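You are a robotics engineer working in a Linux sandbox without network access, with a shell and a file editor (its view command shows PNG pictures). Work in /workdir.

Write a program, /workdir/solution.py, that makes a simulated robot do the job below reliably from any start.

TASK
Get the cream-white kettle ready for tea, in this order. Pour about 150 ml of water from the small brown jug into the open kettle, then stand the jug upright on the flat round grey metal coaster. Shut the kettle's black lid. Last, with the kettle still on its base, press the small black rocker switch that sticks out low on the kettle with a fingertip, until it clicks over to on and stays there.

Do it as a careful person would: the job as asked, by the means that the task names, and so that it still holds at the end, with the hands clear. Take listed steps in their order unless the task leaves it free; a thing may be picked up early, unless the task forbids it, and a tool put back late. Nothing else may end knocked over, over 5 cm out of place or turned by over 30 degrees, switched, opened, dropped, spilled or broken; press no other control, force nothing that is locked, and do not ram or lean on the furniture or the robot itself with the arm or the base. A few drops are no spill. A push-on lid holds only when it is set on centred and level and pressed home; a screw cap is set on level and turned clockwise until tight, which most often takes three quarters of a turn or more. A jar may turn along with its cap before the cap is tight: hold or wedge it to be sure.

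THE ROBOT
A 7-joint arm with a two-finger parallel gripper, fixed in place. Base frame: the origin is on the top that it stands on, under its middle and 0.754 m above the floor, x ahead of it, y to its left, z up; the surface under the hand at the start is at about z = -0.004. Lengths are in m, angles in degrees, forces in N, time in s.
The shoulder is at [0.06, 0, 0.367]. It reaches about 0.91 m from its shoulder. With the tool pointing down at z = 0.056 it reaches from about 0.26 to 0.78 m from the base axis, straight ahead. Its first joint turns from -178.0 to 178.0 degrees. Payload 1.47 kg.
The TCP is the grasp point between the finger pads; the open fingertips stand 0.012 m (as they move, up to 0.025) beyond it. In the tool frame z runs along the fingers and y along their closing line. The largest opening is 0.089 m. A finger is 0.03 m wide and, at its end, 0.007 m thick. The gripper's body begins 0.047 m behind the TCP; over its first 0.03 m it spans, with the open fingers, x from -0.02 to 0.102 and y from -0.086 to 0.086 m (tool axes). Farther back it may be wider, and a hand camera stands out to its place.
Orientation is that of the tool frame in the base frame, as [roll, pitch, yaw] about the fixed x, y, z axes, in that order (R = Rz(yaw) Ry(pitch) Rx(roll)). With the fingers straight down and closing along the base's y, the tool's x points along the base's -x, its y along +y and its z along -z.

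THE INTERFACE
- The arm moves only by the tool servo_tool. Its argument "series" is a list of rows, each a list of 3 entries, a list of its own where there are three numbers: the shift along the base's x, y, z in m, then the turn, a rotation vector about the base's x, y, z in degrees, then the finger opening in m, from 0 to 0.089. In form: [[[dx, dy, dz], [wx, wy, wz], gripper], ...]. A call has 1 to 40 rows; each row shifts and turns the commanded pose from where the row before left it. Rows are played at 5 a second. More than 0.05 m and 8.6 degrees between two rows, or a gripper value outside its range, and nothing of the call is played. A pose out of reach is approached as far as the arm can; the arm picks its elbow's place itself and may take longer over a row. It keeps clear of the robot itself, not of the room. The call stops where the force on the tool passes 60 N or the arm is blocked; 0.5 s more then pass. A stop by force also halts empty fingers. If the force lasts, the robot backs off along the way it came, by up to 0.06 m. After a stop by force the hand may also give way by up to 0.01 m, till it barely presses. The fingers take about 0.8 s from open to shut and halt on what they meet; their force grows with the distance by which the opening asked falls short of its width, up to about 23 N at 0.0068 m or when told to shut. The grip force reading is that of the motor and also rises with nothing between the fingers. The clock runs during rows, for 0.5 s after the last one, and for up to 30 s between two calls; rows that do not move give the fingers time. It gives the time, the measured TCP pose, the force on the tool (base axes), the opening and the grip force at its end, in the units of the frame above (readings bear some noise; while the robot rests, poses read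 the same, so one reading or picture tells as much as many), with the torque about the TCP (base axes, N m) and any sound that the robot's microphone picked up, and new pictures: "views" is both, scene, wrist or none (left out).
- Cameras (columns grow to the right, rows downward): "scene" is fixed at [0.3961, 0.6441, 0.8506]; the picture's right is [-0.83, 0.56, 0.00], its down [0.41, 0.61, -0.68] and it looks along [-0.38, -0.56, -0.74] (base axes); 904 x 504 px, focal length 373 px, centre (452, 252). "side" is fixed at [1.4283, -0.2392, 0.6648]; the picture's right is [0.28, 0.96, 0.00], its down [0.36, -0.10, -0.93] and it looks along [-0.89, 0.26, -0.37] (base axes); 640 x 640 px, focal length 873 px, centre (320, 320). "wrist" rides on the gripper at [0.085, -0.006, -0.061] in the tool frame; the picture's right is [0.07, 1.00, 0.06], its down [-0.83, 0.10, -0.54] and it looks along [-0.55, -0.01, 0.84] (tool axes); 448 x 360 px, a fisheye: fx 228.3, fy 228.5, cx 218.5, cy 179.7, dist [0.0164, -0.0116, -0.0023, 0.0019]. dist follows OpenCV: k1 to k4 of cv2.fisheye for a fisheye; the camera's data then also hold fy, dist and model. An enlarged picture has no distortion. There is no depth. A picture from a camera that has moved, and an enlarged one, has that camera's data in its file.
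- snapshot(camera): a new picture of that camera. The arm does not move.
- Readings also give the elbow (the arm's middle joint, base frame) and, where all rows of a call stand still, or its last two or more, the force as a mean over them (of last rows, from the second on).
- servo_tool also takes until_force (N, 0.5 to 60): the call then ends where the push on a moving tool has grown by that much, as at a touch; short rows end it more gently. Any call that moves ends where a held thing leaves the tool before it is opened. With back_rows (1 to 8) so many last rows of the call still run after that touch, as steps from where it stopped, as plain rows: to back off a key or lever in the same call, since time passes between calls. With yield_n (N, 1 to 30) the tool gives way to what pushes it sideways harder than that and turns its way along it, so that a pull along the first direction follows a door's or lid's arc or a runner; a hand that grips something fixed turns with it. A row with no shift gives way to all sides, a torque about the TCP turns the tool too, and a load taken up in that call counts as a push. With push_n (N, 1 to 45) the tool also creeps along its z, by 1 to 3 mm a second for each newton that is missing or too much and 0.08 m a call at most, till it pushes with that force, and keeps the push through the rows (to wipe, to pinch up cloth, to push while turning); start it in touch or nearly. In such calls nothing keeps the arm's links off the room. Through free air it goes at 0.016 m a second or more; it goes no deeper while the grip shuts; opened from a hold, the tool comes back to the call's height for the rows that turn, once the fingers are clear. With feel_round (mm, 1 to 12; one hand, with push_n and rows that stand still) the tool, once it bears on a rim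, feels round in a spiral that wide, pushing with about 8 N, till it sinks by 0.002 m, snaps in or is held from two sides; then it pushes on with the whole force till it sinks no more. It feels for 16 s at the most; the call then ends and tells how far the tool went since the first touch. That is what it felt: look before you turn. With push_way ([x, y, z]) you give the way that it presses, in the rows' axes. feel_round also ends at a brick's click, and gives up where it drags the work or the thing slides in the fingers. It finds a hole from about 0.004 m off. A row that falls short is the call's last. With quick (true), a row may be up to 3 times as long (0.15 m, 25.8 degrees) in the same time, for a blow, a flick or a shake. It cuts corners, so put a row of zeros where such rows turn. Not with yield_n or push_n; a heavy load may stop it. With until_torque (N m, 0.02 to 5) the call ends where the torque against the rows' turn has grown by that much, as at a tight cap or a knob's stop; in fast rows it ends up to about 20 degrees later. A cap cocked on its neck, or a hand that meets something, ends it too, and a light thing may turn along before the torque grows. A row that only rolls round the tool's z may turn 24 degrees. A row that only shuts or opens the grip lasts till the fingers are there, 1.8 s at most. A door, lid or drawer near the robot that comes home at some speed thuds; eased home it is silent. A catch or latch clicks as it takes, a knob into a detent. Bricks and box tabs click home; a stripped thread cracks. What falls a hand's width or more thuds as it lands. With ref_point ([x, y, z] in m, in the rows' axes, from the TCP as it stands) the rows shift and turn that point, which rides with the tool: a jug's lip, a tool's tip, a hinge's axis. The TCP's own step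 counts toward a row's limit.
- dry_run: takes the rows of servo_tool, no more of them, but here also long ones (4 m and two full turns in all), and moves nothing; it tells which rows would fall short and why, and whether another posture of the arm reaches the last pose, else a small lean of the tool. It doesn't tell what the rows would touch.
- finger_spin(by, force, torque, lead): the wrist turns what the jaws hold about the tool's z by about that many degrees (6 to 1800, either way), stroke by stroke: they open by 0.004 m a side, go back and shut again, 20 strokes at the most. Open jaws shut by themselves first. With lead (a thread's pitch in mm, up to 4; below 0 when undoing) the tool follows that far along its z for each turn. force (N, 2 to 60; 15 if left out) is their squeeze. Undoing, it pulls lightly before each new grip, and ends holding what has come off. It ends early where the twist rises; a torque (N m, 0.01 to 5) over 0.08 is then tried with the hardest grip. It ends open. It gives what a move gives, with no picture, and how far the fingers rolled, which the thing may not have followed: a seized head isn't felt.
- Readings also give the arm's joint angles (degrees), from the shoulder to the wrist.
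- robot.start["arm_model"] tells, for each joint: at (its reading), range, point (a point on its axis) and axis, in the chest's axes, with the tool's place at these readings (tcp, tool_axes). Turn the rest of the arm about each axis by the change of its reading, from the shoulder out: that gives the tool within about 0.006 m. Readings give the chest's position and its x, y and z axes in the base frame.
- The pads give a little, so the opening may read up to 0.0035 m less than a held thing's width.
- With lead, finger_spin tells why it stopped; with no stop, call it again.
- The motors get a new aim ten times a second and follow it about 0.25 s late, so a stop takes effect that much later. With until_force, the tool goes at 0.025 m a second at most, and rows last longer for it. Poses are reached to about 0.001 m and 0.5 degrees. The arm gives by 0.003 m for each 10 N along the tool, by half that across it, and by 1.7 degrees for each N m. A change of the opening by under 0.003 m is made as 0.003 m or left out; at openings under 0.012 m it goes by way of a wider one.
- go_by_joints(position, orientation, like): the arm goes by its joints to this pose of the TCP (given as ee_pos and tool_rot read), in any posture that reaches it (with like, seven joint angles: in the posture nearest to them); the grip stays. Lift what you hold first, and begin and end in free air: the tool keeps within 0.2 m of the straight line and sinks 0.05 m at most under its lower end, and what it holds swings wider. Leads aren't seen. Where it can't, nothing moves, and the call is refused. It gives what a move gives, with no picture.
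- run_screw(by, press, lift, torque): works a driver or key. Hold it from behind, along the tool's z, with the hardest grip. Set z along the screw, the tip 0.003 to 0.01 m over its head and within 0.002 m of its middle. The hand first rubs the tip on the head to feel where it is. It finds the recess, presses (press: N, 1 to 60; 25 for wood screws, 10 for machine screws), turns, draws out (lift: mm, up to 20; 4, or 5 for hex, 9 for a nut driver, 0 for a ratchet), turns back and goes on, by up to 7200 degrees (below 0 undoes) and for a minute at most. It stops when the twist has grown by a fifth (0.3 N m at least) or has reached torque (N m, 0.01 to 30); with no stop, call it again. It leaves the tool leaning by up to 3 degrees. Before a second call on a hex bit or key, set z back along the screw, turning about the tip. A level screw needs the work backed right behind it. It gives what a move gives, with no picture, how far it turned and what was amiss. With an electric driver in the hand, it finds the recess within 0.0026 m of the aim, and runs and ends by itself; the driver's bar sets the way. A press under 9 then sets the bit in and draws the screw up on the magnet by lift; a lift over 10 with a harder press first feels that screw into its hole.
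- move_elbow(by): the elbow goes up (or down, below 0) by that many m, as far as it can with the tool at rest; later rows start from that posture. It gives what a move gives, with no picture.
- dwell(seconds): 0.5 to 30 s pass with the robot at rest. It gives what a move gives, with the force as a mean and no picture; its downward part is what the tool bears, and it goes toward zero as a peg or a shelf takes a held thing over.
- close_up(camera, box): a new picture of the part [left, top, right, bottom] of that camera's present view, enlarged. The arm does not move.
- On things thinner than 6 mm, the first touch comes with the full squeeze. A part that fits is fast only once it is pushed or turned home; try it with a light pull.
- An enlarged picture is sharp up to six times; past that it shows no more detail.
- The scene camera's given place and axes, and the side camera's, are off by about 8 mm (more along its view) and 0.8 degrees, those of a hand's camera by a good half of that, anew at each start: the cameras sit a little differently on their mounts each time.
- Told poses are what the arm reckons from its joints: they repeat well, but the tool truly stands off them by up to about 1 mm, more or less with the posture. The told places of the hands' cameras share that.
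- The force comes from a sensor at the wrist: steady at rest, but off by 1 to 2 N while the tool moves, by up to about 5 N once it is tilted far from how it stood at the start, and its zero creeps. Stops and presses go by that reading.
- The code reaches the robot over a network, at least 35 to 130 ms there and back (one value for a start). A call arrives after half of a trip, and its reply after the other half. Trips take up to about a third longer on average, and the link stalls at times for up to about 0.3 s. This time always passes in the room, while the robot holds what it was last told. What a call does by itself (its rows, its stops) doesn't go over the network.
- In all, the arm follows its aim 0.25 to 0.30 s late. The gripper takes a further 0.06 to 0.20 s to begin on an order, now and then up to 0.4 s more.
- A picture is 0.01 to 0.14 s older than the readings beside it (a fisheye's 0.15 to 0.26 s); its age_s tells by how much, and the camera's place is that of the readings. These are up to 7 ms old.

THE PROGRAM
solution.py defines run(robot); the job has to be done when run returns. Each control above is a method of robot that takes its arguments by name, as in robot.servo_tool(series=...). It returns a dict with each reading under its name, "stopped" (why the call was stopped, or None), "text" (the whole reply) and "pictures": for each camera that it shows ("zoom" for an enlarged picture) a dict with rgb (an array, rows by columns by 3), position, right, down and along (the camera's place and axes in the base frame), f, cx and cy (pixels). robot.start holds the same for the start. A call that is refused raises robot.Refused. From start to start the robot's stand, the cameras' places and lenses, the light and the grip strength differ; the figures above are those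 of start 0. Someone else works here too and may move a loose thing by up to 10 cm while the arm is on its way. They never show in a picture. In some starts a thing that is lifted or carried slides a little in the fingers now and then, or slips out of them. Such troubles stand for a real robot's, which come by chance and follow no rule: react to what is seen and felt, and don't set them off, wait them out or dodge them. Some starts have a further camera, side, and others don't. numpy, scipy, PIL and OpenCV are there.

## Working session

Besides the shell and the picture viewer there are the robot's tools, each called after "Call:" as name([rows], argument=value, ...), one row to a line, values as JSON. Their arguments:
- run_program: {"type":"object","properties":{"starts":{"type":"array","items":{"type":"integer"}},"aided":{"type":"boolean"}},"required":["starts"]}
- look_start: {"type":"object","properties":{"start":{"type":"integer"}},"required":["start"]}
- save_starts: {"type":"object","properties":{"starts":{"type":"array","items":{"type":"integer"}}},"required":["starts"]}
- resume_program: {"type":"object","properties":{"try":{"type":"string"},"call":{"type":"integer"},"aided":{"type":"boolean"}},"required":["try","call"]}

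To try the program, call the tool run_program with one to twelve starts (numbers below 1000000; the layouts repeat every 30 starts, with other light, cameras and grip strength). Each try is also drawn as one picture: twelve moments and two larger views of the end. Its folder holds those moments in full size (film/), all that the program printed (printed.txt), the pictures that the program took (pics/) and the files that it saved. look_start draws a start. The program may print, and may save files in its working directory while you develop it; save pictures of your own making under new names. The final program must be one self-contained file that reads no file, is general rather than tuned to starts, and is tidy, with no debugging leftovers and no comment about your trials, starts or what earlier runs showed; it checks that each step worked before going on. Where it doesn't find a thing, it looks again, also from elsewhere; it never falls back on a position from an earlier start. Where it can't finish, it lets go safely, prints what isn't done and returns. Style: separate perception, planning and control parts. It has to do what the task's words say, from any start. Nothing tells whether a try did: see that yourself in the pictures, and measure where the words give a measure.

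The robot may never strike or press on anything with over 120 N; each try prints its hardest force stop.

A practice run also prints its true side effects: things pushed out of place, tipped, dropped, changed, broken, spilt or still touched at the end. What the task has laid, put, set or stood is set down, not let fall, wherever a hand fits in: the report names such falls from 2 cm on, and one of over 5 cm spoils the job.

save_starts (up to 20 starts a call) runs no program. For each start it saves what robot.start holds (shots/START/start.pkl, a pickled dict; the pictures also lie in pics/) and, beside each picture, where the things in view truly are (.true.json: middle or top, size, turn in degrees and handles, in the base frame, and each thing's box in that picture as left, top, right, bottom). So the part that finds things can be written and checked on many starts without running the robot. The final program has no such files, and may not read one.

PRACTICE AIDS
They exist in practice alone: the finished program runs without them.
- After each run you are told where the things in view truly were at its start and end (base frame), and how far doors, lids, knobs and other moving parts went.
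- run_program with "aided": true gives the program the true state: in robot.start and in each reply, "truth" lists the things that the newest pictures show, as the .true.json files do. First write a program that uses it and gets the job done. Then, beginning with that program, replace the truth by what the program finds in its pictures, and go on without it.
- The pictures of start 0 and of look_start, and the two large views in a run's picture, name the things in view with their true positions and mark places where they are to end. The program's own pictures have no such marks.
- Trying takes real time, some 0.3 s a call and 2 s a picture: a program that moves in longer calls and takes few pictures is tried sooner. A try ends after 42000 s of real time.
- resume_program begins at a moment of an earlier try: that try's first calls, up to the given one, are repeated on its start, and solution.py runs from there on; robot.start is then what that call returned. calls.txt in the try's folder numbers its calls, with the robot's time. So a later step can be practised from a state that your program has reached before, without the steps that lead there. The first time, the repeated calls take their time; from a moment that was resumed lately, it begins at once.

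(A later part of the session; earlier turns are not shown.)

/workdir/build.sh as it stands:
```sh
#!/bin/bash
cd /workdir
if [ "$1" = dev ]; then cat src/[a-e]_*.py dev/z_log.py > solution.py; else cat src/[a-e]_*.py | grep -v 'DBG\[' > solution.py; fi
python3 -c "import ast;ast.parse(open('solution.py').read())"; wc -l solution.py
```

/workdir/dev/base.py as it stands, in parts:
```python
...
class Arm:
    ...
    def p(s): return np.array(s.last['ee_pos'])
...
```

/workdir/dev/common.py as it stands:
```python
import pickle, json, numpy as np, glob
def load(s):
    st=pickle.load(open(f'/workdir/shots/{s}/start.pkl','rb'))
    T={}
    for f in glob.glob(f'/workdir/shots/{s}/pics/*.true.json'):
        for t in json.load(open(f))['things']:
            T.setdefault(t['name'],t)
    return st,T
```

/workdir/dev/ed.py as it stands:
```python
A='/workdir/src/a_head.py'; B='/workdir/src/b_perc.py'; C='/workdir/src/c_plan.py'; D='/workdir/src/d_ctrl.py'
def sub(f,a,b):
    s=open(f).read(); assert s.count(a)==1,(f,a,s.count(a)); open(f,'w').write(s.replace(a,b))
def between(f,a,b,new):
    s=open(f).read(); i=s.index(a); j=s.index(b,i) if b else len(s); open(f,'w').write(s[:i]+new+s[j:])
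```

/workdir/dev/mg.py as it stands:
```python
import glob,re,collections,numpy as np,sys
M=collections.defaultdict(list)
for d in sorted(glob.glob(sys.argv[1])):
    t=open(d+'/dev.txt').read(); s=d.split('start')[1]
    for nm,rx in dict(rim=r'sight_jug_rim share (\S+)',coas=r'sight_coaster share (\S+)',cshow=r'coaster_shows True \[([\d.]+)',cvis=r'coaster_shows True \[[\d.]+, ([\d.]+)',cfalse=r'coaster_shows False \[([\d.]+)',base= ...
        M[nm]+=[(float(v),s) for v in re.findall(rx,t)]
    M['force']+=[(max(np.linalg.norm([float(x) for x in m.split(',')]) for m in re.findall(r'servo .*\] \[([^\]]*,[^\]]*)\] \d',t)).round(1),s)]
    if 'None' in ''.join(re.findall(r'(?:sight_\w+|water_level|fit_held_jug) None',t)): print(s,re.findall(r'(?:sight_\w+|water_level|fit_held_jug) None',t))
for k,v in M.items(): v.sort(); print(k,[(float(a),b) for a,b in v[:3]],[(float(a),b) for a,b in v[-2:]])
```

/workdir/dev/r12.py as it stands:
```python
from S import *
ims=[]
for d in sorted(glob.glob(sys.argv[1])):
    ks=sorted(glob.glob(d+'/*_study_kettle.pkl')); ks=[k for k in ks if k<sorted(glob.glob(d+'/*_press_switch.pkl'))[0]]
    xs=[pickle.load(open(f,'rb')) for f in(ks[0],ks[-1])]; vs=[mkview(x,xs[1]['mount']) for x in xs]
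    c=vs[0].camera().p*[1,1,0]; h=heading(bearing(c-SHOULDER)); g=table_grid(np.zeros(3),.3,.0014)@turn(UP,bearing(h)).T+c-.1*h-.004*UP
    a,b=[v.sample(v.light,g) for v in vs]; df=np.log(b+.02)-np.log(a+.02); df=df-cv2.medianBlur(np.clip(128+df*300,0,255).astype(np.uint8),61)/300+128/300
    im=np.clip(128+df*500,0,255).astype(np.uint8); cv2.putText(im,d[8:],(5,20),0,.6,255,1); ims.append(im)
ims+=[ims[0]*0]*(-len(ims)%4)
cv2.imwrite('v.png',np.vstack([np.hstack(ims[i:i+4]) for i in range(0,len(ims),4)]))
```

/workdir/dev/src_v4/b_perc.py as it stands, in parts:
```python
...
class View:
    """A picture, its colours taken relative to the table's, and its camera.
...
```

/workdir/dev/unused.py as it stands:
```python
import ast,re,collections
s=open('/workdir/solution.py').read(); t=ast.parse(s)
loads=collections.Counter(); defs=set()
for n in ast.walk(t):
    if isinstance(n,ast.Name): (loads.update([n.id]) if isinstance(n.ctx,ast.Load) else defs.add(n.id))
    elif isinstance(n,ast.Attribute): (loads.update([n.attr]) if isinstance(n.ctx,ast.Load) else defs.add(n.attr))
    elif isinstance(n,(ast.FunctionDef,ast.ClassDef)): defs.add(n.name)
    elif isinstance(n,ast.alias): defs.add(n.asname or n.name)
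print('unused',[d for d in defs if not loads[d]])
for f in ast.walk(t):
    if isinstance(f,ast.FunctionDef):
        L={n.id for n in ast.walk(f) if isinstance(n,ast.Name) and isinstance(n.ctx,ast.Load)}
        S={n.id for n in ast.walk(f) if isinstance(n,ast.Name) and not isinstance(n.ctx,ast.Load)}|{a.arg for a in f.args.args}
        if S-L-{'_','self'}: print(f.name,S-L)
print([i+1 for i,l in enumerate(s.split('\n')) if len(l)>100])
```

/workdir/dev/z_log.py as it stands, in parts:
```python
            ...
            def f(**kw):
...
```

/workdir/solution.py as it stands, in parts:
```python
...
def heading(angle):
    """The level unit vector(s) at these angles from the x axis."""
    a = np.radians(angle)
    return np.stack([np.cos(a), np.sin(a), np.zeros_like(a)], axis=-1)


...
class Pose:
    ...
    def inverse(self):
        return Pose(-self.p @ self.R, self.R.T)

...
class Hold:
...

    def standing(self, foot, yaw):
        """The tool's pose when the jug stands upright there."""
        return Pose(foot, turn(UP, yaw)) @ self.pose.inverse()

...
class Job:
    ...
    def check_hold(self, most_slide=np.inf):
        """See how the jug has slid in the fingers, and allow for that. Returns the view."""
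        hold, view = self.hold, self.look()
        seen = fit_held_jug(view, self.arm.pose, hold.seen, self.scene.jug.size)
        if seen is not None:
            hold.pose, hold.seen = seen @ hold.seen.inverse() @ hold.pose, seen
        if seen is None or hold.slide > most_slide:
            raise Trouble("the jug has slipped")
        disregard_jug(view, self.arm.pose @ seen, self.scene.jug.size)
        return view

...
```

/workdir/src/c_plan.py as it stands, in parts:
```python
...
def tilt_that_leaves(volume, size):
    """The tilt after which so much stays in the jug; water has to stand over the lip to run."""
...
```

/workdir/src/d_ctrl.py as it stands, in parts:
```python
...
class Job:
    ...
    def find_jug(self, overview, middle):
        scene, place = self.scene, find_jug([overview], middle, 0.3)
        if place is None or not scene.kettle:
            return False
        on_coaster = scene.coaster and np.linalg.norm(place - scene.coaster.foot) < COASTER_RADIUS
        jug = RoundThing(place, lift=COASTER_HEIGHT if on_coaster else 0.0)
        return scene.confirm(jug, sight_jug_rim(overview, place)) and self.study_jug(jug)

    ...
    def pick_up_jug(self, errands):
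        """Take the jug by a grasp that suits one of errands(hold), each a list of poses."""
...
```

```bash
cd /workdir/dev; python3 wt.py '../runs/016*'; python3 r12.py '../runs/016*'; cat r10.py | head -20; python3 r10.py '../runs/016*'; cd ..; python3 dev/mg.py 'runs/016*'
```

```text
../runs/016_start110 [4, 5] [137.] [172.] [ 0.23 -0.12]
../runs/016_start117 [4, 5] [140.] [99.] [-0.14  0.25]
../runs/016_start121 [4, 5] [156.] [165.] [0.21 0.12]
../runs/016_start122 [4, 5] [165.] [201.] [ 0.15 -0.2 ]
../runs/016_start123 [4, 5] [155.] [161.] [0.08 0.02]
../runs/016_start124 [4, 5] [113.] [137.] [0.36 0.12]
../runs/016_start125 [4, 5] [130.] [147.] [ 0.08 -0.08]
../runs/016_start127 [4, 5] [145.] [142.] [0.02 0.05]
../runs/016_start134 [4, 5] [132.] [155.] [0.26 0.03]
../runs/016_start138 [4, 5] [169.] [155.] [0.1  0.23]
../runs/016_start139 [4, 5] [149.] [141.] [0.12 0.2 ]
../runs/016_start146 [4, 5] [159.] [177.] [0.25 0.07]
[145.72714917 154.39091904] [4.50119008 6.92084991]
from S import *
import re
for d in sorted(glob.glob('../runs/014*')):
    o=[]; first=False
    for l in open(d+'/dev.txt'):
        m=re.search(r'travel Grasp\(angle=(-?\d+), side=(-?\d)',l)
        if m: held=picking(Grasp(int(m[1]),int(m[2])),Thing(np.zeros(3)))[0].pose; o.append('|')
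        m=re.search(r'pic (\d+) ',l)
        if m: n=int(m[1])
        if 'fit_held_jug' in l:
            x=pickle.load(open(glob.glob(f'{d}/{n:02d}_*.pkl')[0],'rb')); v=mkview(x,old(x,x['mount']) if '011' in d else x['mount'])
            p=fit_held_jug(v,Pose(x['p'],x['R']),held,.995)
            if p is None: o.append('None')
            else: held=p; o.append('%.0f/%.0f'%((p.inverse().p[2]-GRIP_HEIGHT)*1e3,np.degrees(np.arcsin(p.R[1,2]))))
    print(d[8:],*o)
014_start100 | -1/-5 -1/-6 -1/-6 -1/-6 -1/-6 -1/-6 | -2/-6 -2/-6 -2/-6
014_start106 | | 0/-7 0/-6 1/-6 -0/-6 0/-7 0/-7
014_start108 | -1/-6 -1/-6 2/-5 2/-5 2/-5 5/-3
014_start110 | 0/-7 -0/-7 -0/-7 0/-7 -0/-7 0/-7 | -1/-7 -1/-7 -1/-6 -1/-7 -1/-7 -1/-6
014_start112 | 5/-3 5/-3 5/-3 | 5/-3 5/-3 5/-3 5/-3 5/-3 5/-3
014_start115 | -2/-6 -2/-6 1/-5 2/-5 1/-5 2/-5 | -0/-6 2/-5 2/-5 2/-5 7/-2 10/-1
014_start117 | -2/-6 -2/-6 -2/-6 -2/-6 -2/-6 -2/-6
014_start120 | -0/-6 -0/-6 2/-5 2/-5 2/-5 10/-1
014_start125 | -2/-7 -3/-7 -4/-7 -4/-8 -4/-8 -4/-7
014_start129 | -1/-6 -1/-6 -1/-6 -1/-7 -1/-6 -1/-7
014_start134 | -1/-6 -1/-6 -1/-7 -1/-7 -1/-7 -3/-8
014_start92 | -1/-6 -1/-6 -1/-6 -1/-7 -1/-6 -1/-6 | -1/-7 -1/-6 -1/-6
rim [(0.62, '139'), (0.64, '127'), (0.65, '139')] [(0.99, '125'), (0.99, '134')]
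coas [(0.99, '146'), (1.0, '110'), (1.0, '110')] [(1.0, '139'), (1.0, '146')]
cshow [(0.966, '123'), (1.0, '110'), (1.0, '117')] [(1.0, '139'), (1.0, '146')]
cvis [(0.455, '121'), (0.467, '125'), (0.487, '146')] [(0.633, '117'), (0.897, '123')]
cfalse [] []
base [(1.0, '110'), (1.0, '117'), (1.0, '121')] [(1.0, '139'), (1.0, '146')]
bvis [(0.564, '121'), (0.6, '146'), (0.633, '125')] [(0.9, '110'), (1.0, '123')]
bfalse [] []
like [(0.5339, '110'), (0.6766, '117'), (0.7054, '124')] [(0.8802, '125'), (0.8828, '139')]
fk [(1.53, '124'), (1.57, '117'), (1.57, '123')] [(1.75, '134'), (1.83, '125')]
wc [(0.277, '139'), (0.284, '125'), (0.298, '125')] [(0.559, '138'), (0.603, '138')]
water [(60.2305, '134'), (74.9278, '123'), (77.9811, '117')] [(268.486, '146'), (271.3619, '125')]
cpu [(0.0, '110'), (0.0, '110'), (0.0, '110')] [(0.5, '124'), (1.2, '123')]
force [(4.0, '138'), (4.4, '123'), (4.4, '125')] [(7.8, '122'), (13.4, '121')]
```

View /workdir/dev/v.png

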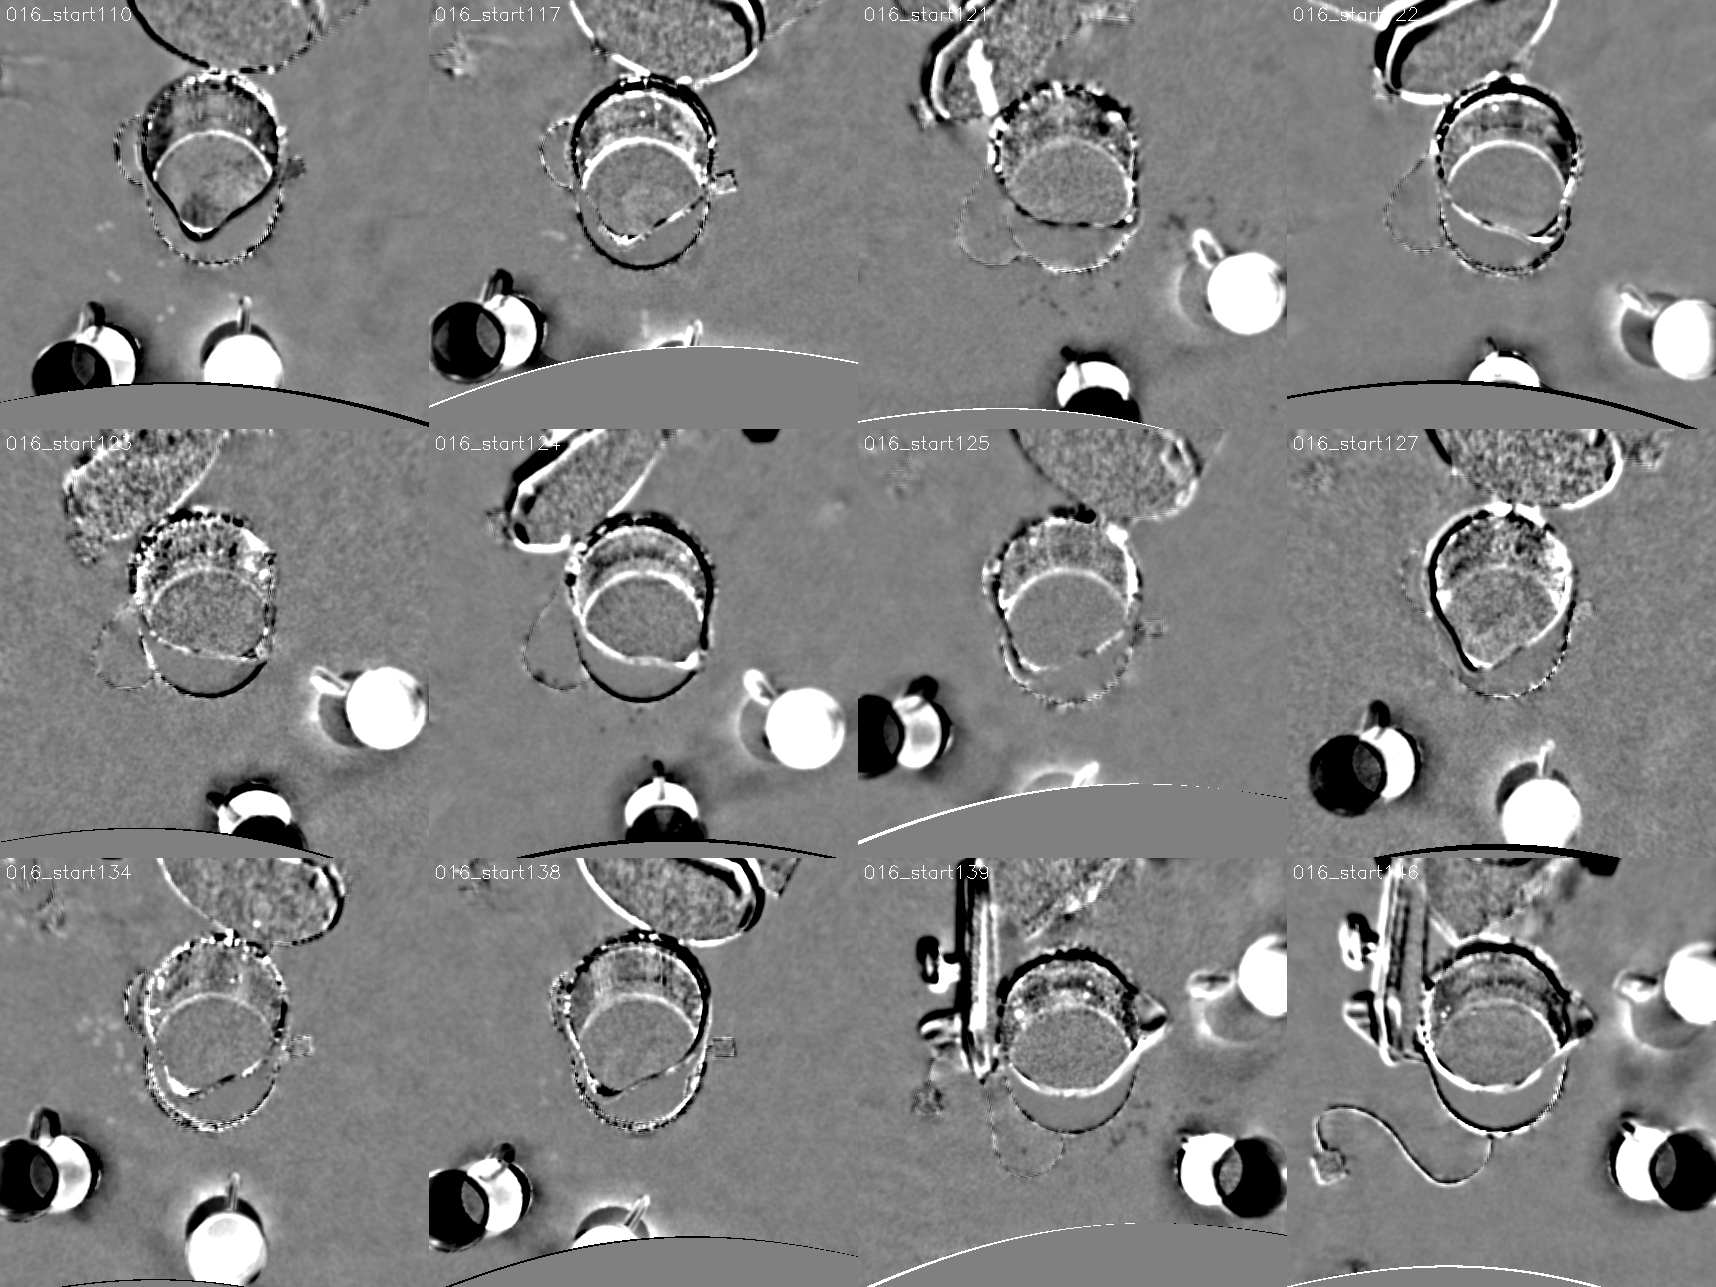

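```bash
cd /workdir/dev; sed -i "s#glob.glob('../runs/014\*')#glob.glob(sys.argv[1])#" r10.py; python3 r10.py '../runs/016*'; cd ..; for d in runs/016*; do echo $d $(grep -h -o -E '(water_in_jug|tilt_that_leaves) [0-9]*\.[0-9]' $d/dev.txt | awk '{printf "%s ",$2}') $(grep -h -o -E 'water_level [0-9.None]*' $d/dev.txt | awk '{printf "%s ",$2}') $(grep -o 'size [0-9.]*' $d/dev.txt | tail -1); done; grep -n -E 'click' runs/016_start121/dev.txt | cut -c1-220
```

```text
016_start110 | 0/-7 -0/-6 -0/-6 -0/-6 -0/-6 -0/-6
016_start117 | -1/-6 -1/-6 -1/-6 -1/-6 -1/-7 -2/-7
016_start121 | -1/-6 -1/-6 -0/-6 -1/-7 -1/-7 -2/-7
016_start122 | -1/-6 -1/-6 -1/-6 -1/-6 -1/-6 -1/-6
016_start123 | -1/-6 -1/-7 0/-6 1/-6 0/-6 2/-5
016_start124 | -3/-7 -3/-7 -2/-7 -2/-7 -3/-7 -2/-7
016_start125 | -2/-6 -2/-6 -3/-6 -2/-6 -3/-6 -3/-6
016_start127 | -1/-6 -1/-7 -3/-7 -2/-7 -2/-7 -2/-7
016_start134 | -0/-6 -1/-6 -0/-6 -0/-6 -0/-6 -2/-7
016_start138 | -2/-7 -1/-6 -2/-6 -2/-7 -2/-6 -2/-6
016_start139 | -2/-7 -2/-7 -2/-7 -2/-7 -2/-7 -2/-7
016_start146 | -1/-6 -1/-6 -1/-6 -1/-6 -1/-6 -1/-6
runs/016_start110 228.0 77.0 86.0 0.0480 0.0485 0.0473 0.0238 0.0233 0.0233 size 0.992
runs/016_start117 230.2 77.2 77.9 0.0467 0.0473 0.0462 0.0220 0.0218 0.0218 size 0.994
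runs/016_start121 258.2 74.2 90.0 0.0517 0.0525 0.0527 0.0243 0.0243 0.0243 size 0.990
runs/016_start122 257.7 74.3 99.4 0.0515 0.0525 0.0520 0.0258 0.0260 0.0258 size 0.992
runs/016_start123 222.8 77.8 74.9 0.0462 0.0473 0.0460 0.0210 0.0215 0.0213 size 0.993
runs/016_start124 237.5 76.1 93.1 0.0487 0.0495 0.0490 0.0248 0.0250 0.0248 size 0.990
runs/016_start125 271.3 73.2 123.4 0.0535 0.0540 0.0550 0.0298 0.0298 0.0305 size 0.992
runs/016_start127 239.3 75.9 83.1 0.0495 0.0497 0.0490 0.0230 0.0228 0.0228 size 0.992
runs/016_start134 214.6 78.9 60.2 0.0450 0.0445 0.0457 0.0185 0.0183 0.0185 size 0.994
runs/016_start138 255.9 74.5 104.3 0.0517 0.0520 0.0510 0.0265 0.0267 0.0263 size 0.996
runs/016_start139 229.3 77.2 78.8 0.0465 0.0475 0.0465 0.0220 0.0223 0.0218 size 0.993
runs/016_start146 268.4 73.5 103.0 0.0532 0.0537 0.0532 0.0265 0.0267 0.0263 size 0.992
111: 118.7    servo 13 16.9 [0.0676, -0.3495, 0.2655] [-122  -22   32  146   14   54  -51] [0.6, -0.1, 0.2] 0.0 click stopped in row 6: the force on the tool changed by as much as was aske [9s]
126: 142.2    servo 1  [0.1032, -0.2277, 0.0552] [ -7  21 -50 165 -79  18  87] [0.4, -0.6, -0.2] 0.0 click  [4s]
```

```bash
cd /workdir/dev; cat > r13.py <<'EOF'
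from S import *
import re
rows=[]
for d in sorted(glob.glob(sys.argv[1])):
    if not glob.glob(d+'/dev.txt'): continue
    L=open(d+'/dev.txt').read().splitlines()
    W=[float(re.search(r'water_in_jug ([\d.]+)',l)[1]) for l in L if re.search(r'water_in_jug ([\d.]+)',l)]
    Ts=[float(re.search(r'leaves ([\d.]+)',l)[1]) for l in L if 'tilt_that' in l]
    F=[re.search(r'fit_held_jug \[\s*(\S+)\s+(\S+)\s+([^\s\]]+)\s*\] lean (\S+)',l) for l in L if 'fit_held_jug' in l]
    if len(W)!=2 or len(Ts)!=1 or len(F)!=6 or not all(F): continue
    F=np.array([[float(x) for x in f.groups()] for f in F])
    sz=float(re.findall(r'size ([\d.]+)',' '.join(L))[-1]); tab=re.findall(r'mount \[([^\]]*)\] \[([^\]]*)\]',' '.join(L))[-1]
    eff=tilt_that_leaves(W[1],.993)-Ts[0]
    hi=re.search(r'deepest.*float64\(([\d.]+)',' '.join(L)); hi=float(hi[1])*1e3 if hi else -1
    i=[k for k,l in enumerate(L) if 'servo 27' in l and int(re.search(r'\[(\d+)s\]',l)[1])>300]
    dur=float(L[i[0]+1].split()[0])-float(L[i[0]].split()[0]) if i else 0
    rows.append([eff,W[0],F[0,3],F[2,3]-F[0,3],F[3,3]-F[2,3],F[4,3]-F[3,3],F[0,2],F[3,2]-F[0,2],hi,sz*1e3,dur])
    print(d[8:],f'{W[0]-W[1]:.0f}',np.array(rows[-1]))
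R=np.array(rows); np.set_printoptions(precision=2); print(R.mean(0),R.std(0)); print(np.corrcoef(R.T)[0])
EOF
python3 r13.py '../runs/01[2346]*'
```

```text
012_start41 167 [  0.3 238.4  -6.    0.1  -0.4   0.1  74.2   0.1  -1.  993.    6.3]
012_start43 159 [  0.7 264.2  -6.1   0.1  -0.4   0.4  74.9  -0.5  -1.  988.    6.2]
012_start45 159 [ -0.7 228.3  -6.2   0.1   0.    0.1  74.6   0.6  -1.  992.    6.1]
012_start47 170 [  0.8 211.2  -5.9   0.2  -0.3   0.3  75.6   0.1  -1.  994.    6. ]
012_start49 166 [  0.4 237.9  -5.4   0.1  -0.3   0.2  76.5   0.1  -1.  993.    6. ]
012_start51 168 [  0.5 223.9  -5.9  -0.2  -0.2   0.   75.    0.1  -1.  989.    6.1]
012_start53 155 [ -0.4 245.7  -6.1   0.2  -0.1   0.   75.4  -0.3  -1.  991.    6. ]
012_start56 160 [ -0.7 230.5  -6.8   1.7   0.2  -0.1  74.2   5.8  -1.  989.    6.1]
012_start58 159 [  0.4 253.8  -5.5   0.1  -0.1   1.1  75.4   0.2  -1.  991.    6.2]
012_start61 164 [  0.6 249.9  -6.2   6.6  -0.5   0.3  75.   18.1  -1.  990.    6.9]
012_start63 167 [  0.7 239.5  -5.9  -0.1   0.3  -0.1  75.8   0.   -1.  992.    6.1]
012_start66 168 [  0.5 225.2  -6.4   0.1  -0.2   0.3  74.9  -0.5  -1.  991.    6.3]
013_start100 150 [  0.2 258.9  -5.7  -0.1   0.1  -0.1  75.4  -0.3   0.  993.    6. ]
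013_start106 150 [  0.  223.8  -6.   -0.2   0.2   0.1  75.8  -0.2   0.  994.    6.2]
013_start110 149 [  0.3 227.5  -6.1   0.2  -0.3   0.   75.7  -0.6   0.  993.    6.2]
013_start112 147 [ -0.  247.6  -6.3   0.4  -0.1  -0.1  74.8   0.3   0.  993.    6.1]
013_start115 152 [  0.2 257.6  -5.9   3.    0.5  -0.2  75.9  10.3   0.  993.    6.3]
013_start117 151 [  0.  229.2  -6.4  -0.1  -0.1   0.1  74.3  -0.2   0.  995.    6.2]
013_start119 153 [  0.4 257.6  -5.7   0.   -0.2   0.1  76.6   0.2   0.  993.    6.1]
013_start92 151 [  0.3 265.2  -6.3   0.4  -0.3   0.1  74.6   0.2   0.  992.    6.2]
013_start94 149 [  0.  247.6  -6.   -0.3   0.    0.   74.9  -0.3   0.  995.    6.1]
013_start97 143 [ -0.5 251.4  -6.3  -0.2   0.2   0.1  75.3   0.2   0.  992.    6.2]
013_start98 146 [ -0.3 228.7  -6.5   0.    0.    0.   74.5   0.4   0.  993.    6.2]
014_start108 157 [  0.9 243.   -6.2   1.3   0.    0.1  74.8   4.1   0.  993.    6. ]
014_start117 153 [  0.3 230.   -6.2   0.2  -0.1   0.   74.2   0.    0.  995.    6.2]
014_start120 156 [  1.  217.2  -5.8   0.9   0.   -0.2  76.4   2.8   0.  994.    6.2]
014_start125 151 [  0.  272.7  -6.5  -0.6  -0.3  -0.1  73.7  -2.7   0.  994.    6.2]
014_start129 150 [  0.2 227.5  -6.2   0.2  -0.5   0.5  74.9  -0.4   0.  989.    6.1]
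014_start134 152 [  0.5 213.4  -6.1  -0.2  -0.1  -0.3  75.2  -0.3   0.  995.    6. ]
016_start110 142 [ -0.7 228.1  -6.4   0.4   0.    0.   76.    0.1   0.  992.    6.2]
016_start117 152 [ -0.  230.2  -6.    0.    0.   -0.4  75.1   0.    0.  994.    6.3]
016_start121 168 [  1.7 258.2  -6.   -0.1  -1.1   0.1  75.4  -1.8   0.  990.    6.1]
016_start122 158 [  0.6 257.8  -5.7   0.1  -0.3   0.1  75.   -0.1   0.  992.    6.2]
016_start123 148 [ -0.2 222.9  -6.2   0.5  -0.2   0.1  75.1   1.8   0.  993.    6.2]
016_start124 144 [ -0.5 237.6  -6.6  -0.5   0.2   0.2  73.   -0.1   0.  990.    6.2]
016_start125 148 [ -0.4 271.4  -6.    0.4  -0.4  -0.1  74.6  -0.5   0.  992.    6.2]
016_start127 156 [  0.8 239.3  -6.3  -0.6  -0.1   0.4  75.3  -2.2   0.  992.    6.2]
016_start134 154 [  0.7 214.6  -5.7   0.    0.    0.   76.1   0.4   0.  994.    6.1]
016_start138 152 [  0.  255.9  -6.4   0.2  -0.3   0.2  74.5  -0.5   0.  996.    6.2]
016_start139 151 [ -0.1 229.4  -6.9  -0.2  -0.1   0.3  73.4  -0.7   0.  993.    6.1]
016_start146 165 [  1.1 268.5  -5.5  -0.3   0.2  -0.2  75.8  -0.2   0.  992.    6.2]
[  0.23 240.52  -6.1    0.34  -0.12   0.08  75.07   0.82  -0.29 992.41   6.17] [ 0.52 16.75  0.33  1.17  0.27  0.25  0.78  3.45  0.45  1.83  0.14]
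[ 1.    0.09  0.51  0.06 -0.39  0.1   0.4   0.03 -0.02 -0.04  0.03]
```

```bash
cd /workdir/dev; cat > r14.py <<'EOF'
from S import *
import re
o=[]
for d in sorted(glob.glob(sys.argv[1])):
    if not glob.glob(d+'/start.pk'): continue
    st=pickle.load(open(d+'/start.pk','rb')); p=find_jug([View(x) for x in st['pictures'].values()],np.array([.2,0,0]),.8)
    x=pickle.load(open(sorted(glob.glob(d+'/*pick_up_jug.pkl'))[1],'rb')); j=x['p']+x['R'][:,1]*.039
    o.append(f"{d[8:11]}/{d[17:]}:{'-' if p is None else round(np.linalg.norm((p-j)[:2])*1e3)}")
print(*o)
EOF
python3 r14.py '../runs/01[2346]*'
```

```text
012/41:12 012/43:13 012/45:4 012/47:23 012/49:19 012/51:7 012/53:7 012/56:6 012/58:9 012/61:11 012/63:14 012/66:24 013/100:9 013/106:18 013/108:10 013/110:3 013/112:11 013/115:19 013/117:15 013/119:12 013/92:9 013/94:22 013/97:8 013/98:23 014/100:8 014/106:17 014/108:10 014/110:3 014/112:12 014/115:19 014/117:15 014/120:10 014/125:10 014/129:7 014/134:3 014/92:9 016/110:3 016/117:14 016/121:5 016/122:4 016/123:5 016/124:26 016/125:11 016/127:11 016/134:4 016/138:33 016/139:7 016/146:14
```

```bash
cd /workdir/dev; python3 - <<'EOF'
from S import *
for s,m,y in((138,[.589,.218,0],172),(124,[.493,-.143,0],176)):
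    x=pickle.load(open(sorted(glob.glob(f'../runs/016_start{s}/*pick_up_jug.pkl'))[1],'rb')); print((x['p']+x['R'][:,1]*.039-(np.array(m)-.0185*heading(y)))[:2]*1e3)
EOF
cat > e_21.py <<'EOF'
from ed import *
sub(D,'''        if seen is not None:
            hold.pose, hold.seen = seen @ hold.seen.inverse() @ hold.pose, seen
''','''        if seen is not None:
            hold.allow_for(seen)
''')
sub(C,'''    def standing(self, foot, yaw):''','''    def allow_for(self, seen):
        """Follow the jug, if it looks to have slid down by more than a picture's error."""
        if seen.inverse().p[2] > self.seen.inverse().p[2] + 0.0015:
            self.pose, self.seen = seen @ self.seen.inverse() @ self.pose, seen

    def standing(self, foot, yaw):''')
EOF
python3 e_21.py; python3 m1.py 0 3 26 | cut -c1-200; cd ..; ./build.sh; python3 dev/unused.py; grep -n -i -E 'DBG|open\(|pickle|start [0-9]|trial' solution.py
```

```text
[-1.3  0.9]
[-1.6  0.3]
0 412 1s swing v v v v v v g60,-1 -90 y0 v v v v 0 sw lean18 way-0 yaw0 q[ 25   6  26 148 -31  39 -38]
3 427 2s swing v v v v v v swing g95,-1 -90 y0 v v v v 0 swing sw lean26 way-40 yaw-13 q[-17 -13 -46 166 -62  41 -62]
26 419 2s swing v v v v v v swing g60,-1 -90 y0 LIM swing v v v swing v swing 0 swing sw lean50 way70 yaw-7 q[-95  14   1 150  27  64  80]
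1480 solution.py
unused ['_', '__init__', '__matmul__']
[]
```

Call:
run_program(starts=[131,133,141,148,152,153,4020,7776,52212,90015,300023,612359])

```text
start 131: the simulator could not run this start; take another

start 133: the program ran to its end; ended at 154 s after 104 calls; force stops 0; side effects: none; picture: runs/017_start133/film.png
truly, at the start (base frame, m): stoneware jug middle [0.387, -0.324, 0.047], turned 131.0 degrees; kettle middle [0.169, -0.236, 0.105], turned 135.0 degrees; coaster middle [0.296, -0.499, -0.007], turned 150.0 degrees; kettle lid middle [0.153, -0.221, 0.263], turned to 81.8 degrees (shut 0.0, open 82.0); kettle switch middle [0.22, -0.15, 0.029], turned to 0.0 degrees (shut 0.0, open 14.0)
truly, at the end (base frame, m): stoneware jug middle [0.284, -0.486, 0.05], turned 132.0 degrees; kettle middle [0.169, -0.236, 0.105], turned 135.0 degrees; coaster middle [0.296, -0.499, -0.007], turned 150.0 degrees; kettle lid middle [0.189, -0.256, 0.206], turned to -0.0 degrees (shut 0.0, open 82.0); kettle switch middle [0.221, -0.152, 0.02], turned to 14.0 degrees (shut 0.0, open 14.0); kettle base middle [0.193, -0.263, 0.003], turned 141.0 degrees; kettle base cord middle [0.058, -0.265, 0.001]; kettle base plug middle [-0.025, -0.196, 0.012], turned 141.0 degrees; vinegar bottle cap middle [-0.132, -0.403, 0.185], turned 149.0 degrees
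truly, parts that move: kettle lid turns from 0 (shut) to 82 (open) degrees: 81.8 at the start, -0 to 81.8 on the way, -0 at the end; kettle switch turns from 0 (shut) to 14 (open) degrees: 0 at the start, 0 to 14 on the way, 14 at the end
Poured about 150 ml.
All done.

start 141: the program ran to its end; ended at 146 s after 102 calls; force stops 0; side effects: none; picture: runs/017_start141/film.png
truly, at the start (base frame, m): stoneware jug middle [0.482, -0.108, 0.046], turned 162.0 degrees; kettle middle [0.25, -0.195, 0.104], turned 173.0 degrees; coaster middle [0.514, -0.334, -0.008], turned -179.0 degrees; kettle lid middle [0.229, -0.193, 0.262], turned to 81.8 degrees (shut 0.0, open 82.0); kettle switch middle [0.238, -0.096, 0.028], turned to 0.0 degrees (shut 0.0, open 14.0); vinegar bottle cap middle [0.146, -0.536, 0.184], turned 103.0 degrees; mint cordial bottle cap middle [-0.019, -0.558, 0.219], turned 143.0 degrees; vinegar bottle middle [0.146, -0.536, 0.089], turned 103.0 degrees
truly, at the end (base frame, m): stoneware jug middle [0.502, -0.323, 0.05], turned 134.0 degrees; kettle middle [0.25, -0.195, 0.104], turned 173.0 degrees; coaster middle [0.514, -0.334, -0.008], turned -179.0 degrees; kettle lid middle [0.278, -0.199, 0.205], turned to -0.0 degrees (shut 0.0, open 82.0); kettle switch middle [0.239, -0.097, 0.019], turned to 14.0 degrees (shut 0.0, open 14.0); kettle base middle [0.286, -0.198, 0.002], turned 175.0 degrees; kettle base plug middle [0.12, -0.241, 0.011], turned -178.0 degrees; kettle base cord middle [0.197, -0.263, 0.0]
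truly, parts that move: kettle lid turns from 0 (shut) to 82 (open) degrees: 81.8 at the start, -0 to 81.8 on the way, -0 at the end; kettle switch turns from 0 (shut) to 14 (open) degrees: 0 at the start, 0 to 14 on the way, 14 at the end
Poured about 158 ml.
All done.

start 148: the simulator could not run this start; take another

start 152: the program ran to its end; ended at 330 s after 242 calls; force stops 1, the hardest at 60 N; side effects: none; picture: runs/017_start152/film.png
truly, at the start (base frame, m): stoneware jug middle [0.4, -0.332, 0.047], turned 156.0 degrees; kettle middle [0.147, -0.243, 0.105], turned 138.0 degrees; coaster middle [0.258, -0.49, -0.007], turned 129.0 degrees; kettle lid middle [0.13, -0.228, 0.263], turned to 81.8 degrees (shut 0.0, open 82.0); kettle switch middle [0.193, -0.154, 0.029], turned to 0.0 degrees (shut 0.0, open 14.0); vinegar bottle cap middle [-0.146, -0.405, 0.185], turned 102.0 degrees; mint cordial bottle cap middle [-0.244, -0.382, 0.22], turned 154.0 degrees
truly, at the end (base frame, m): stoneware jug middle [0.247, -0.477, 0.051], turned 126.0 degrees; kettle middle [0.147, -0.246, 0.105], turned 133.0 degrees; coaster middle [0.258, -0.491, -0.007], turned 129.0 degrees; kettle lid middle [0.166, -0.267, 0.206], turned to -0.0 degrees (shut 0.0, open 82.0); kettle switch middle [0.2, -0.163, 0.02], turned to 14.0 degrees (shut 0.0, open 14.0); kettle base middle [0.171, -0.269, 0.003], turned 137.0 degrees; kettle base cord middle [0.04, -0.261, 0.001]; kettle base plug middle [-0.04, -0.167, 0.013], turned 120.0 degrees; vinegar bottle cap middle [-0.146, -0.405, 0.185], turned 102.0 degrees
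truly, parts that move: kettle lid turns from 0 (shut) to 82 (open) degrees: 81.8 at the start, -0 to 81.8 on the way, -0 at the end; kettle switch turns from 0 (shut) to 14 (open) degrees: 0 at the start, 0 to 14 on the way, 14 at the end
Poured about 143 ml.
Mishap: the switch didn't click over and stay on.
Mishap: the arm stopped in row 2: the force on the tool passed its limit at 60 N (the readings are from after the stop); the commanded pose is now the measured one.
Mishap: the switch didn't click over and stay on.
Mishap: the switch didn't click over and stay on.
Mishap: the switch didn't click over and stay on.
Not done: press the switch

start 153: the program ran to its end; ended at 157 s after 107 calls; force stops 0; side effects: none; picture: runs/017_start153/film.png
truly, at the start (base frame, m): stoneware jug middle [0.259, -0.44, 0.053], turned 149.0 degrees; kettle middle [0.056, -0.339, 0.112], turned 129.0 degrees; coaster middle [0.154, -0.607, 0.0], turned 127.0 degrees; kettle lid middle [0.041, -0.322, 0.27], turned to 82.0 degrees (shut 0.0, open 82.0); kettle switch middle [0.116, -0.26, 0.036], turned to 0.0 degrees (shut 0.0, open 14.0)
truly, at the end (base frame, m): stoneware jug middle [0.139, -0.599, 0.057], turned 149.0 degrees; kettle middle [0.056, -0.339, 0.112], turned 129.0 degrees; coaster middle [0.154, -0.607, 0.0], turned 127.0 degrees; kettle lid middle [0.073, -0.361, 0.213], turned to -0.0 degrees (shut 0.0, open 82.0); kettle switch middle [0.115, -0.26, 0.027], turned to 14.0 degrees (shut 0.0, open 14.0); kettle base middle [0.073, -0.358, 0.01], turned 134.0 degrees; kettle base cord middle [-0.041, -0.342, 0.008]; kettle base plug middle [-0.094, -0.255, 0.019], turned 124.0 degrees; vinegar bottle cap middle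 [-0.255, -0.448, 0.192], turned 87.0 degrees
truly, parts that move: kettle lid turns from 0 (shut) to 82 (open) degrees: 82 at the start, -0 to 82 on the way, -0 at the end; kettle switch turns from 0 (shut) to 14 (open) degrees: 0 at the start, 0 to 14 on the way, 14 at the end
Poured about 148 ml.
All done.

start 4020: the program ran to its end; ended at 140 s after 100 calls; force stops 0; side effects: none; picture: runs/017_start4020/film.png
truly, at the start (base frame, m): stoneware jug middle [0.536, 0.195, 0.052], turned 175.0 degrees; kettle middle [0.322, 0.132, 0.11], turned 175.0 degrees; coaster middle [0.563, -0.029, -0.002], turned -172.0 degrees; kettle lid middle [0.299, 0.133, 0.269], turned to 81.8 degrees (shut 0.0, open 82.0); kettle switch middle [0.307, 0.23, 0.035], turned to 0.0 degrees (shut 0.0, open 14.0)
truly, at the end (base frame, m): stoneware jug middle [0.545, -0.028, 0.056], turned 176.0 degrees; kettle middle [0.321, 0.131, 0.11], turned 175.0 degrees; coaster middle [0.563, -0.029, -0.002], turned -172.0 degrees; kettle lid middle [0.349, 0.128, 0.211], turned to -0.0 degrees (shut 0.0, open 82.0); kettle switch middle [0.307, 0.229, 0.025], turned to 14.0 degrees (shut 0.0, open 14.0); kettle base middle [0.35, 0.124, 0.008], turned 174.0 degrees; kettle base cord middle [0.239, 0.041, 0.006]; kettle base plug middle [0.134, 0.043, 0.017], turned -179.0 degrees; vinegar bottle cap middle [0.163, -0.186, 0.19], turned 142.0 degrees
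truly, parts that move: kettle lid turns from 0 (shut) to 82 (open) degrees: 81.8 at the start, -0 to 81.8 on the way, -0 at the end; kettle switch turns from 0 (shut) to 14 (open) degrees: 0 at the start, 0 to 14 on the way, 14 at the end
Poured about 150 ml.
All done.

start 7776: the program ran to its end; ended at 306 s after 263 calls; force stops 0; side effects: spilled 8 ml or g; cider jug was dropped, not set down; something was spilt; picture: runs/017_start7776/film.png
truly, at the start (base frame, m): stoneware jug middle [0.549, 0.104, 0.046], turned 171.0 degrees; kettle middle [0.337, 0.058, 0.104], turned 177.0 degrees; coaster middle [0.556, -0.062, -0.008], turned 158.0 degrees; kettle lid middle [0.316, 0.059, 0.263], turned to 81.8 degrees (shut 0.0, open 82.0); kettle switch middle [0.318, 0.156, 0.028], turned to 0.0 degrees (shut 0.0, open 14.0); vinegar bottle cap middle [0.23, -0.246, 0.184], turned 117.0 degrees; mint cordial bottle cap middle [0.078, -0.303, 0.219], turned 122.0 degrees; vinegar bottle middle [0.23, -0.246, 0.089], turned 117.0 degrees
truly, at the end (base frame, m): stoneware jug middle [0.743, 0.166, 0.05], turned 68.0 degrees; kettle middle [0.337, 0.058, 0.104], turned 177.0 degrees; coaster middle [0.556, -0.066, -0.008], turned 159.0 degrees; kettle lid middle [0.315, 0.059, 0.263], turned to 81.8 degrees (shut 0.0, open 82.0); kettle switch middle [0.318, 0.156, 0.028], turned to 0.0 degrees (shut 0.0, open 14.0)
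truly, parts that move: kettle lid turns from 0 (shut) to 82 (open) degrees: 81.8 at the start, 81.8 to 81.8 on the way, 81.8 at the end; kettle switch turns from 0 (shut) to 14 (open) degrees: 0 at the start, 0 to 0 on the way, 0 at the end
Mishap: the arm stopped in row 5: the held thing left the tool; the commanded pose is now the measured one.
Mishap: a thing was not found.
Mishap: a thing was not found.
Not done: pour the water; stand the jug on the coaster; shut the lid; press the switch

start 52212: the simulator could not run this start; take another

start 90015: the program ran to its end; ended at 216 s after 146 calls; force stops 0; side effects: none; picture: runs/017_start90015/film.png
truly, at the start (base frame, m): stoneware jug middle [0.537, 0.272, 0.049], turned 174.0 degrees; kettle middle [0.311, 0.16, 0.107], turned 178.0 degrees; coaster middle [0.587, 0.064, -0.004], turned 168.0 degrees; kettle lid middle [0.29, 0.16, 0.266], turned to 81.8 degrees (shut 0.0, open 82.0); kettle switch middle [0.29, 0.258, 0.031], turned to 0.0 degrees (shut 0.0, open 14.0)
truly, at the end (base frame, m): stoneware jug middle [0.57, 0.064, 0.053], turned 176.0 degrees; kettle middle [0.312, 0.16, 0.107], turned 178.0 degrees; coaster middle [0.588, 0.064, -0.004], turned 168.0 degrees; kettle lid middle [0.34, 0.159, 0.208], turned to -0.0 degrees (shut 0.0, open 82.0); kettle switch middle [0.291, 0.256, 0.022], turned to 14.0 degrees (shut 0.0, open 14.0); kettle base middle [0.345, 0.164, 0.005], turned -179.0 degrees; kettle base cord middle [0.247, 0.088, 0.003]; kettle base plug middle [0.127, 0.109, 0.015], turned 160.0 degrees; vinegar bottle cap middle [0.21, -0.147, 0.187], turned 134.0 degrees; vinegar bottle middle [0.21, -0.147, 0.093], turned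 134.0 degrees
truly, parts that move: kettle lid turns from 0 (shut) to 82 (open) degrees: 81.8 at the start, -0 to 81.8 on the way, -0 at the end; kettle switch turns from 0 (shut) to 14 (open) degrees: 0 at the start, 0 to 14 on the way, 14 at the end
Mishap: the controller broke the call off; the robot may have moved.
Poured about 152 ml.
All done.

start 300023: the simulator could not run this start; take another

start 612359: the program ran to its end; ended at 147 s after 100 calls; force stops 0; side effects: none; picture: runs/017_start612359/film.png
truly, at the start (base frame, m): stoneware jug middle [0.537, 0.199, 0.048], turned 164.0 degrees; kettle middle [0.329, 0.108, 0.106], turned -177.0 degrees; coaster middle [0.584, -0.028, -0.006], turned 177.0 degrees; kettle lid middle [0.308, 0.106, 0.264], turned to 81.8 degrees (shut 0.0, open 82.0); kettle switch middle [0.3, 0.203, 0.03], turned to 0.0 degrees (shut 0.0, open 14.0)
truly, at the end (base frame, m): stoneware jug middle [0.567, -0.025, 0.052], turned 164.0 degrees; kettle middle [0.329, 0.108, 0.106], turned -177.0 degrees; coaster middle [0.584, -0.028, -0.006], turned 177.0 degrees; kettle lid middle [0.357, 0.109, 0.207], turned to -0.0 degrees (shut 0.0, open 82.0); kettle switch middle [0.301, 0.202, 0.021], turned to 14.0 degrees (shut 0.0, open 14.0); kettle base middle [0.362, 0.105, 0.004], turned -177.0 degrees; kettle base cord middle [0.264, 0.01, 0.002]; kettle base plug middle [0.167, -0.004, 0.013], turned -165.0 degrees; vinegar bottle cap middle [0.232, -0.221, 0.186], turned 166.0 degrees
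truly, parts that move: kettle lid turns from 0 (shut) to 82 (open) degrees: 81.8 at the start, -0 to 81.8 on the way, -0 at the end; kettle switch turns from 0 (shut) to 14 (open) degrees: 0 at the start, 0 to 14 on the way, 14 at the end
Poured about 151 ml.
All done.
```

```bash
cd /workdir; df -h . /tmp | cat; free -g; du -sh runs; ls -d runs/017*; ls runs/017_start152 runs/017_start152/pics | head -80; sed -n 80,135p runs/017_start152/calls.txt | tr '\n' ';'
```

```text
Filesystem      Size  Used Avail Use% Mounted on
/dev/vda        252G  4.4G   77G   6% /
/dev/vda        252G  4.4G   77G   6% /
               total        used        free      shared  buff/cache   available
Mem:               3           0           3           0           0           3
Swap:              0           0           0
2.7G	runs
runs/017_start131
runs/017_start133
runs/017_start141
runs/017_start148
runs/017_start152
runs/017_start153
runs/017_start300023
runs/017_start4020
runs/017_start52212
runs/017_start612359
runs/017_start7776
runs/017_start90015
runs/017_start152:
calls.txt
film
film.png
pics
printed.txt
solution.py

runs/017_start152/pics:
000_scene.json
000_scene.png
000_side.json
000_side.png
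000_wrist.json
000_wrist.png
007_wrist.json
007_wrist.png
011_wrist.json
011_wrist.png
016_wrist.json
016_wrist.png
021_wrist.json
021_wrist.png
022_zoom.json
022_zoom.png
027_wrist.json
027_wrist.png
028_zoom.json
028_zoom.png
032_wrist.json
032_wrist.png
033_zoom.json
033_zoom.png
039_wrist.json
039_wrist.png
046_wrist.json
046_wrist.png
049_wrist.json
049_wrist.png
054_wrist.json
054_wrist.png
057_wrist.json
057_wrist.png
062_wrist.json
062_wrist.png
067_wrist.json
067_wrist.png
077_wrist.json
077_wrist.png
078_zoom.json
078_zoom.png
083_wrist.json
083_wrist.png
084_zoom.json
084_zoom.png
088_wrist.json
088_wrist.png
089_zoom.json
089_zoom.png
094_wrist.json
094_wrist.png
108_wrist.json
108_wrist.png
135_wrist.json
135_wrist.png
141_wrist.json
141_wrist.png
148_wrist.json
148_wrist.png
172_wrist.json
172_wrist.png
178_wrist.json
178_wrist.png
185_wrist.json
185_wrist.png
207_wrist.json
207_wrist.png
214_wrist.json
214_wrist.png
220_wrist.json
80 97.7 s snapshot;81 99.3 s servo_tool;82 99.3 s dry_run;83 101.3 s servo_tool;84 105.0 s servo_tool;85 112.6 s servo_tool;86 116.0 s servo_tool;87 117.4 s servo_tool;88 118.1 s dry_run;89 123.7 s servo_tool;90 124.8 s dwell;91 124.8 s snapshot;92 127.7 s servo_tool;93 129.9 s servo_tool;94 130.7 s servo_tool;95 131.5 s servo_tool;96 132.3 s servo_tool;97 133.2 s servo_tool;98 134.0 s servo_tool;99 134.9 s servo_tool;100 135.7 s servo_tool;101 136.5 s servo_tool;102 137.3 s servo_tool;103 138.2 s servo_tool;104 139.0 s servo_tool;105 140.8 s servo_tool;106 144.2 s servo_tool;107 146.0 s servo_tool;108 148.0 s servo_tool;109 150.0 s servo_tool;110 153.5 s go_by_joints;111 153.6 s dry_run;112 154.8 s servo_tool;113 155.8 s dwell;114 155.9 s snapshot;115 157.0 s servo_tool;116 158.6 s go_by_joints;117 158.6 s dry_run;118 160.0 s servo_tool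;119 161.1 s dwell;120 161.1 s snapshot;121 163.3 s servo_tool;122 166.3 s go_by_joints;123 166.4 s dry_run;124 169.4 s servo_tool;125 170.5 s dwell;126 170.5 s snapshot;127 173.2 s servo_tool;128 175.5 s servo_tool;129 176.3 s servo_tool;130 177.2 s servo_tool;131 178.0 s servo_tool;132 178.8 s servo_tool;133 179.6 s servo_tool;134 180.5 s servo_tool;135 181.3 s servo_tool;
```

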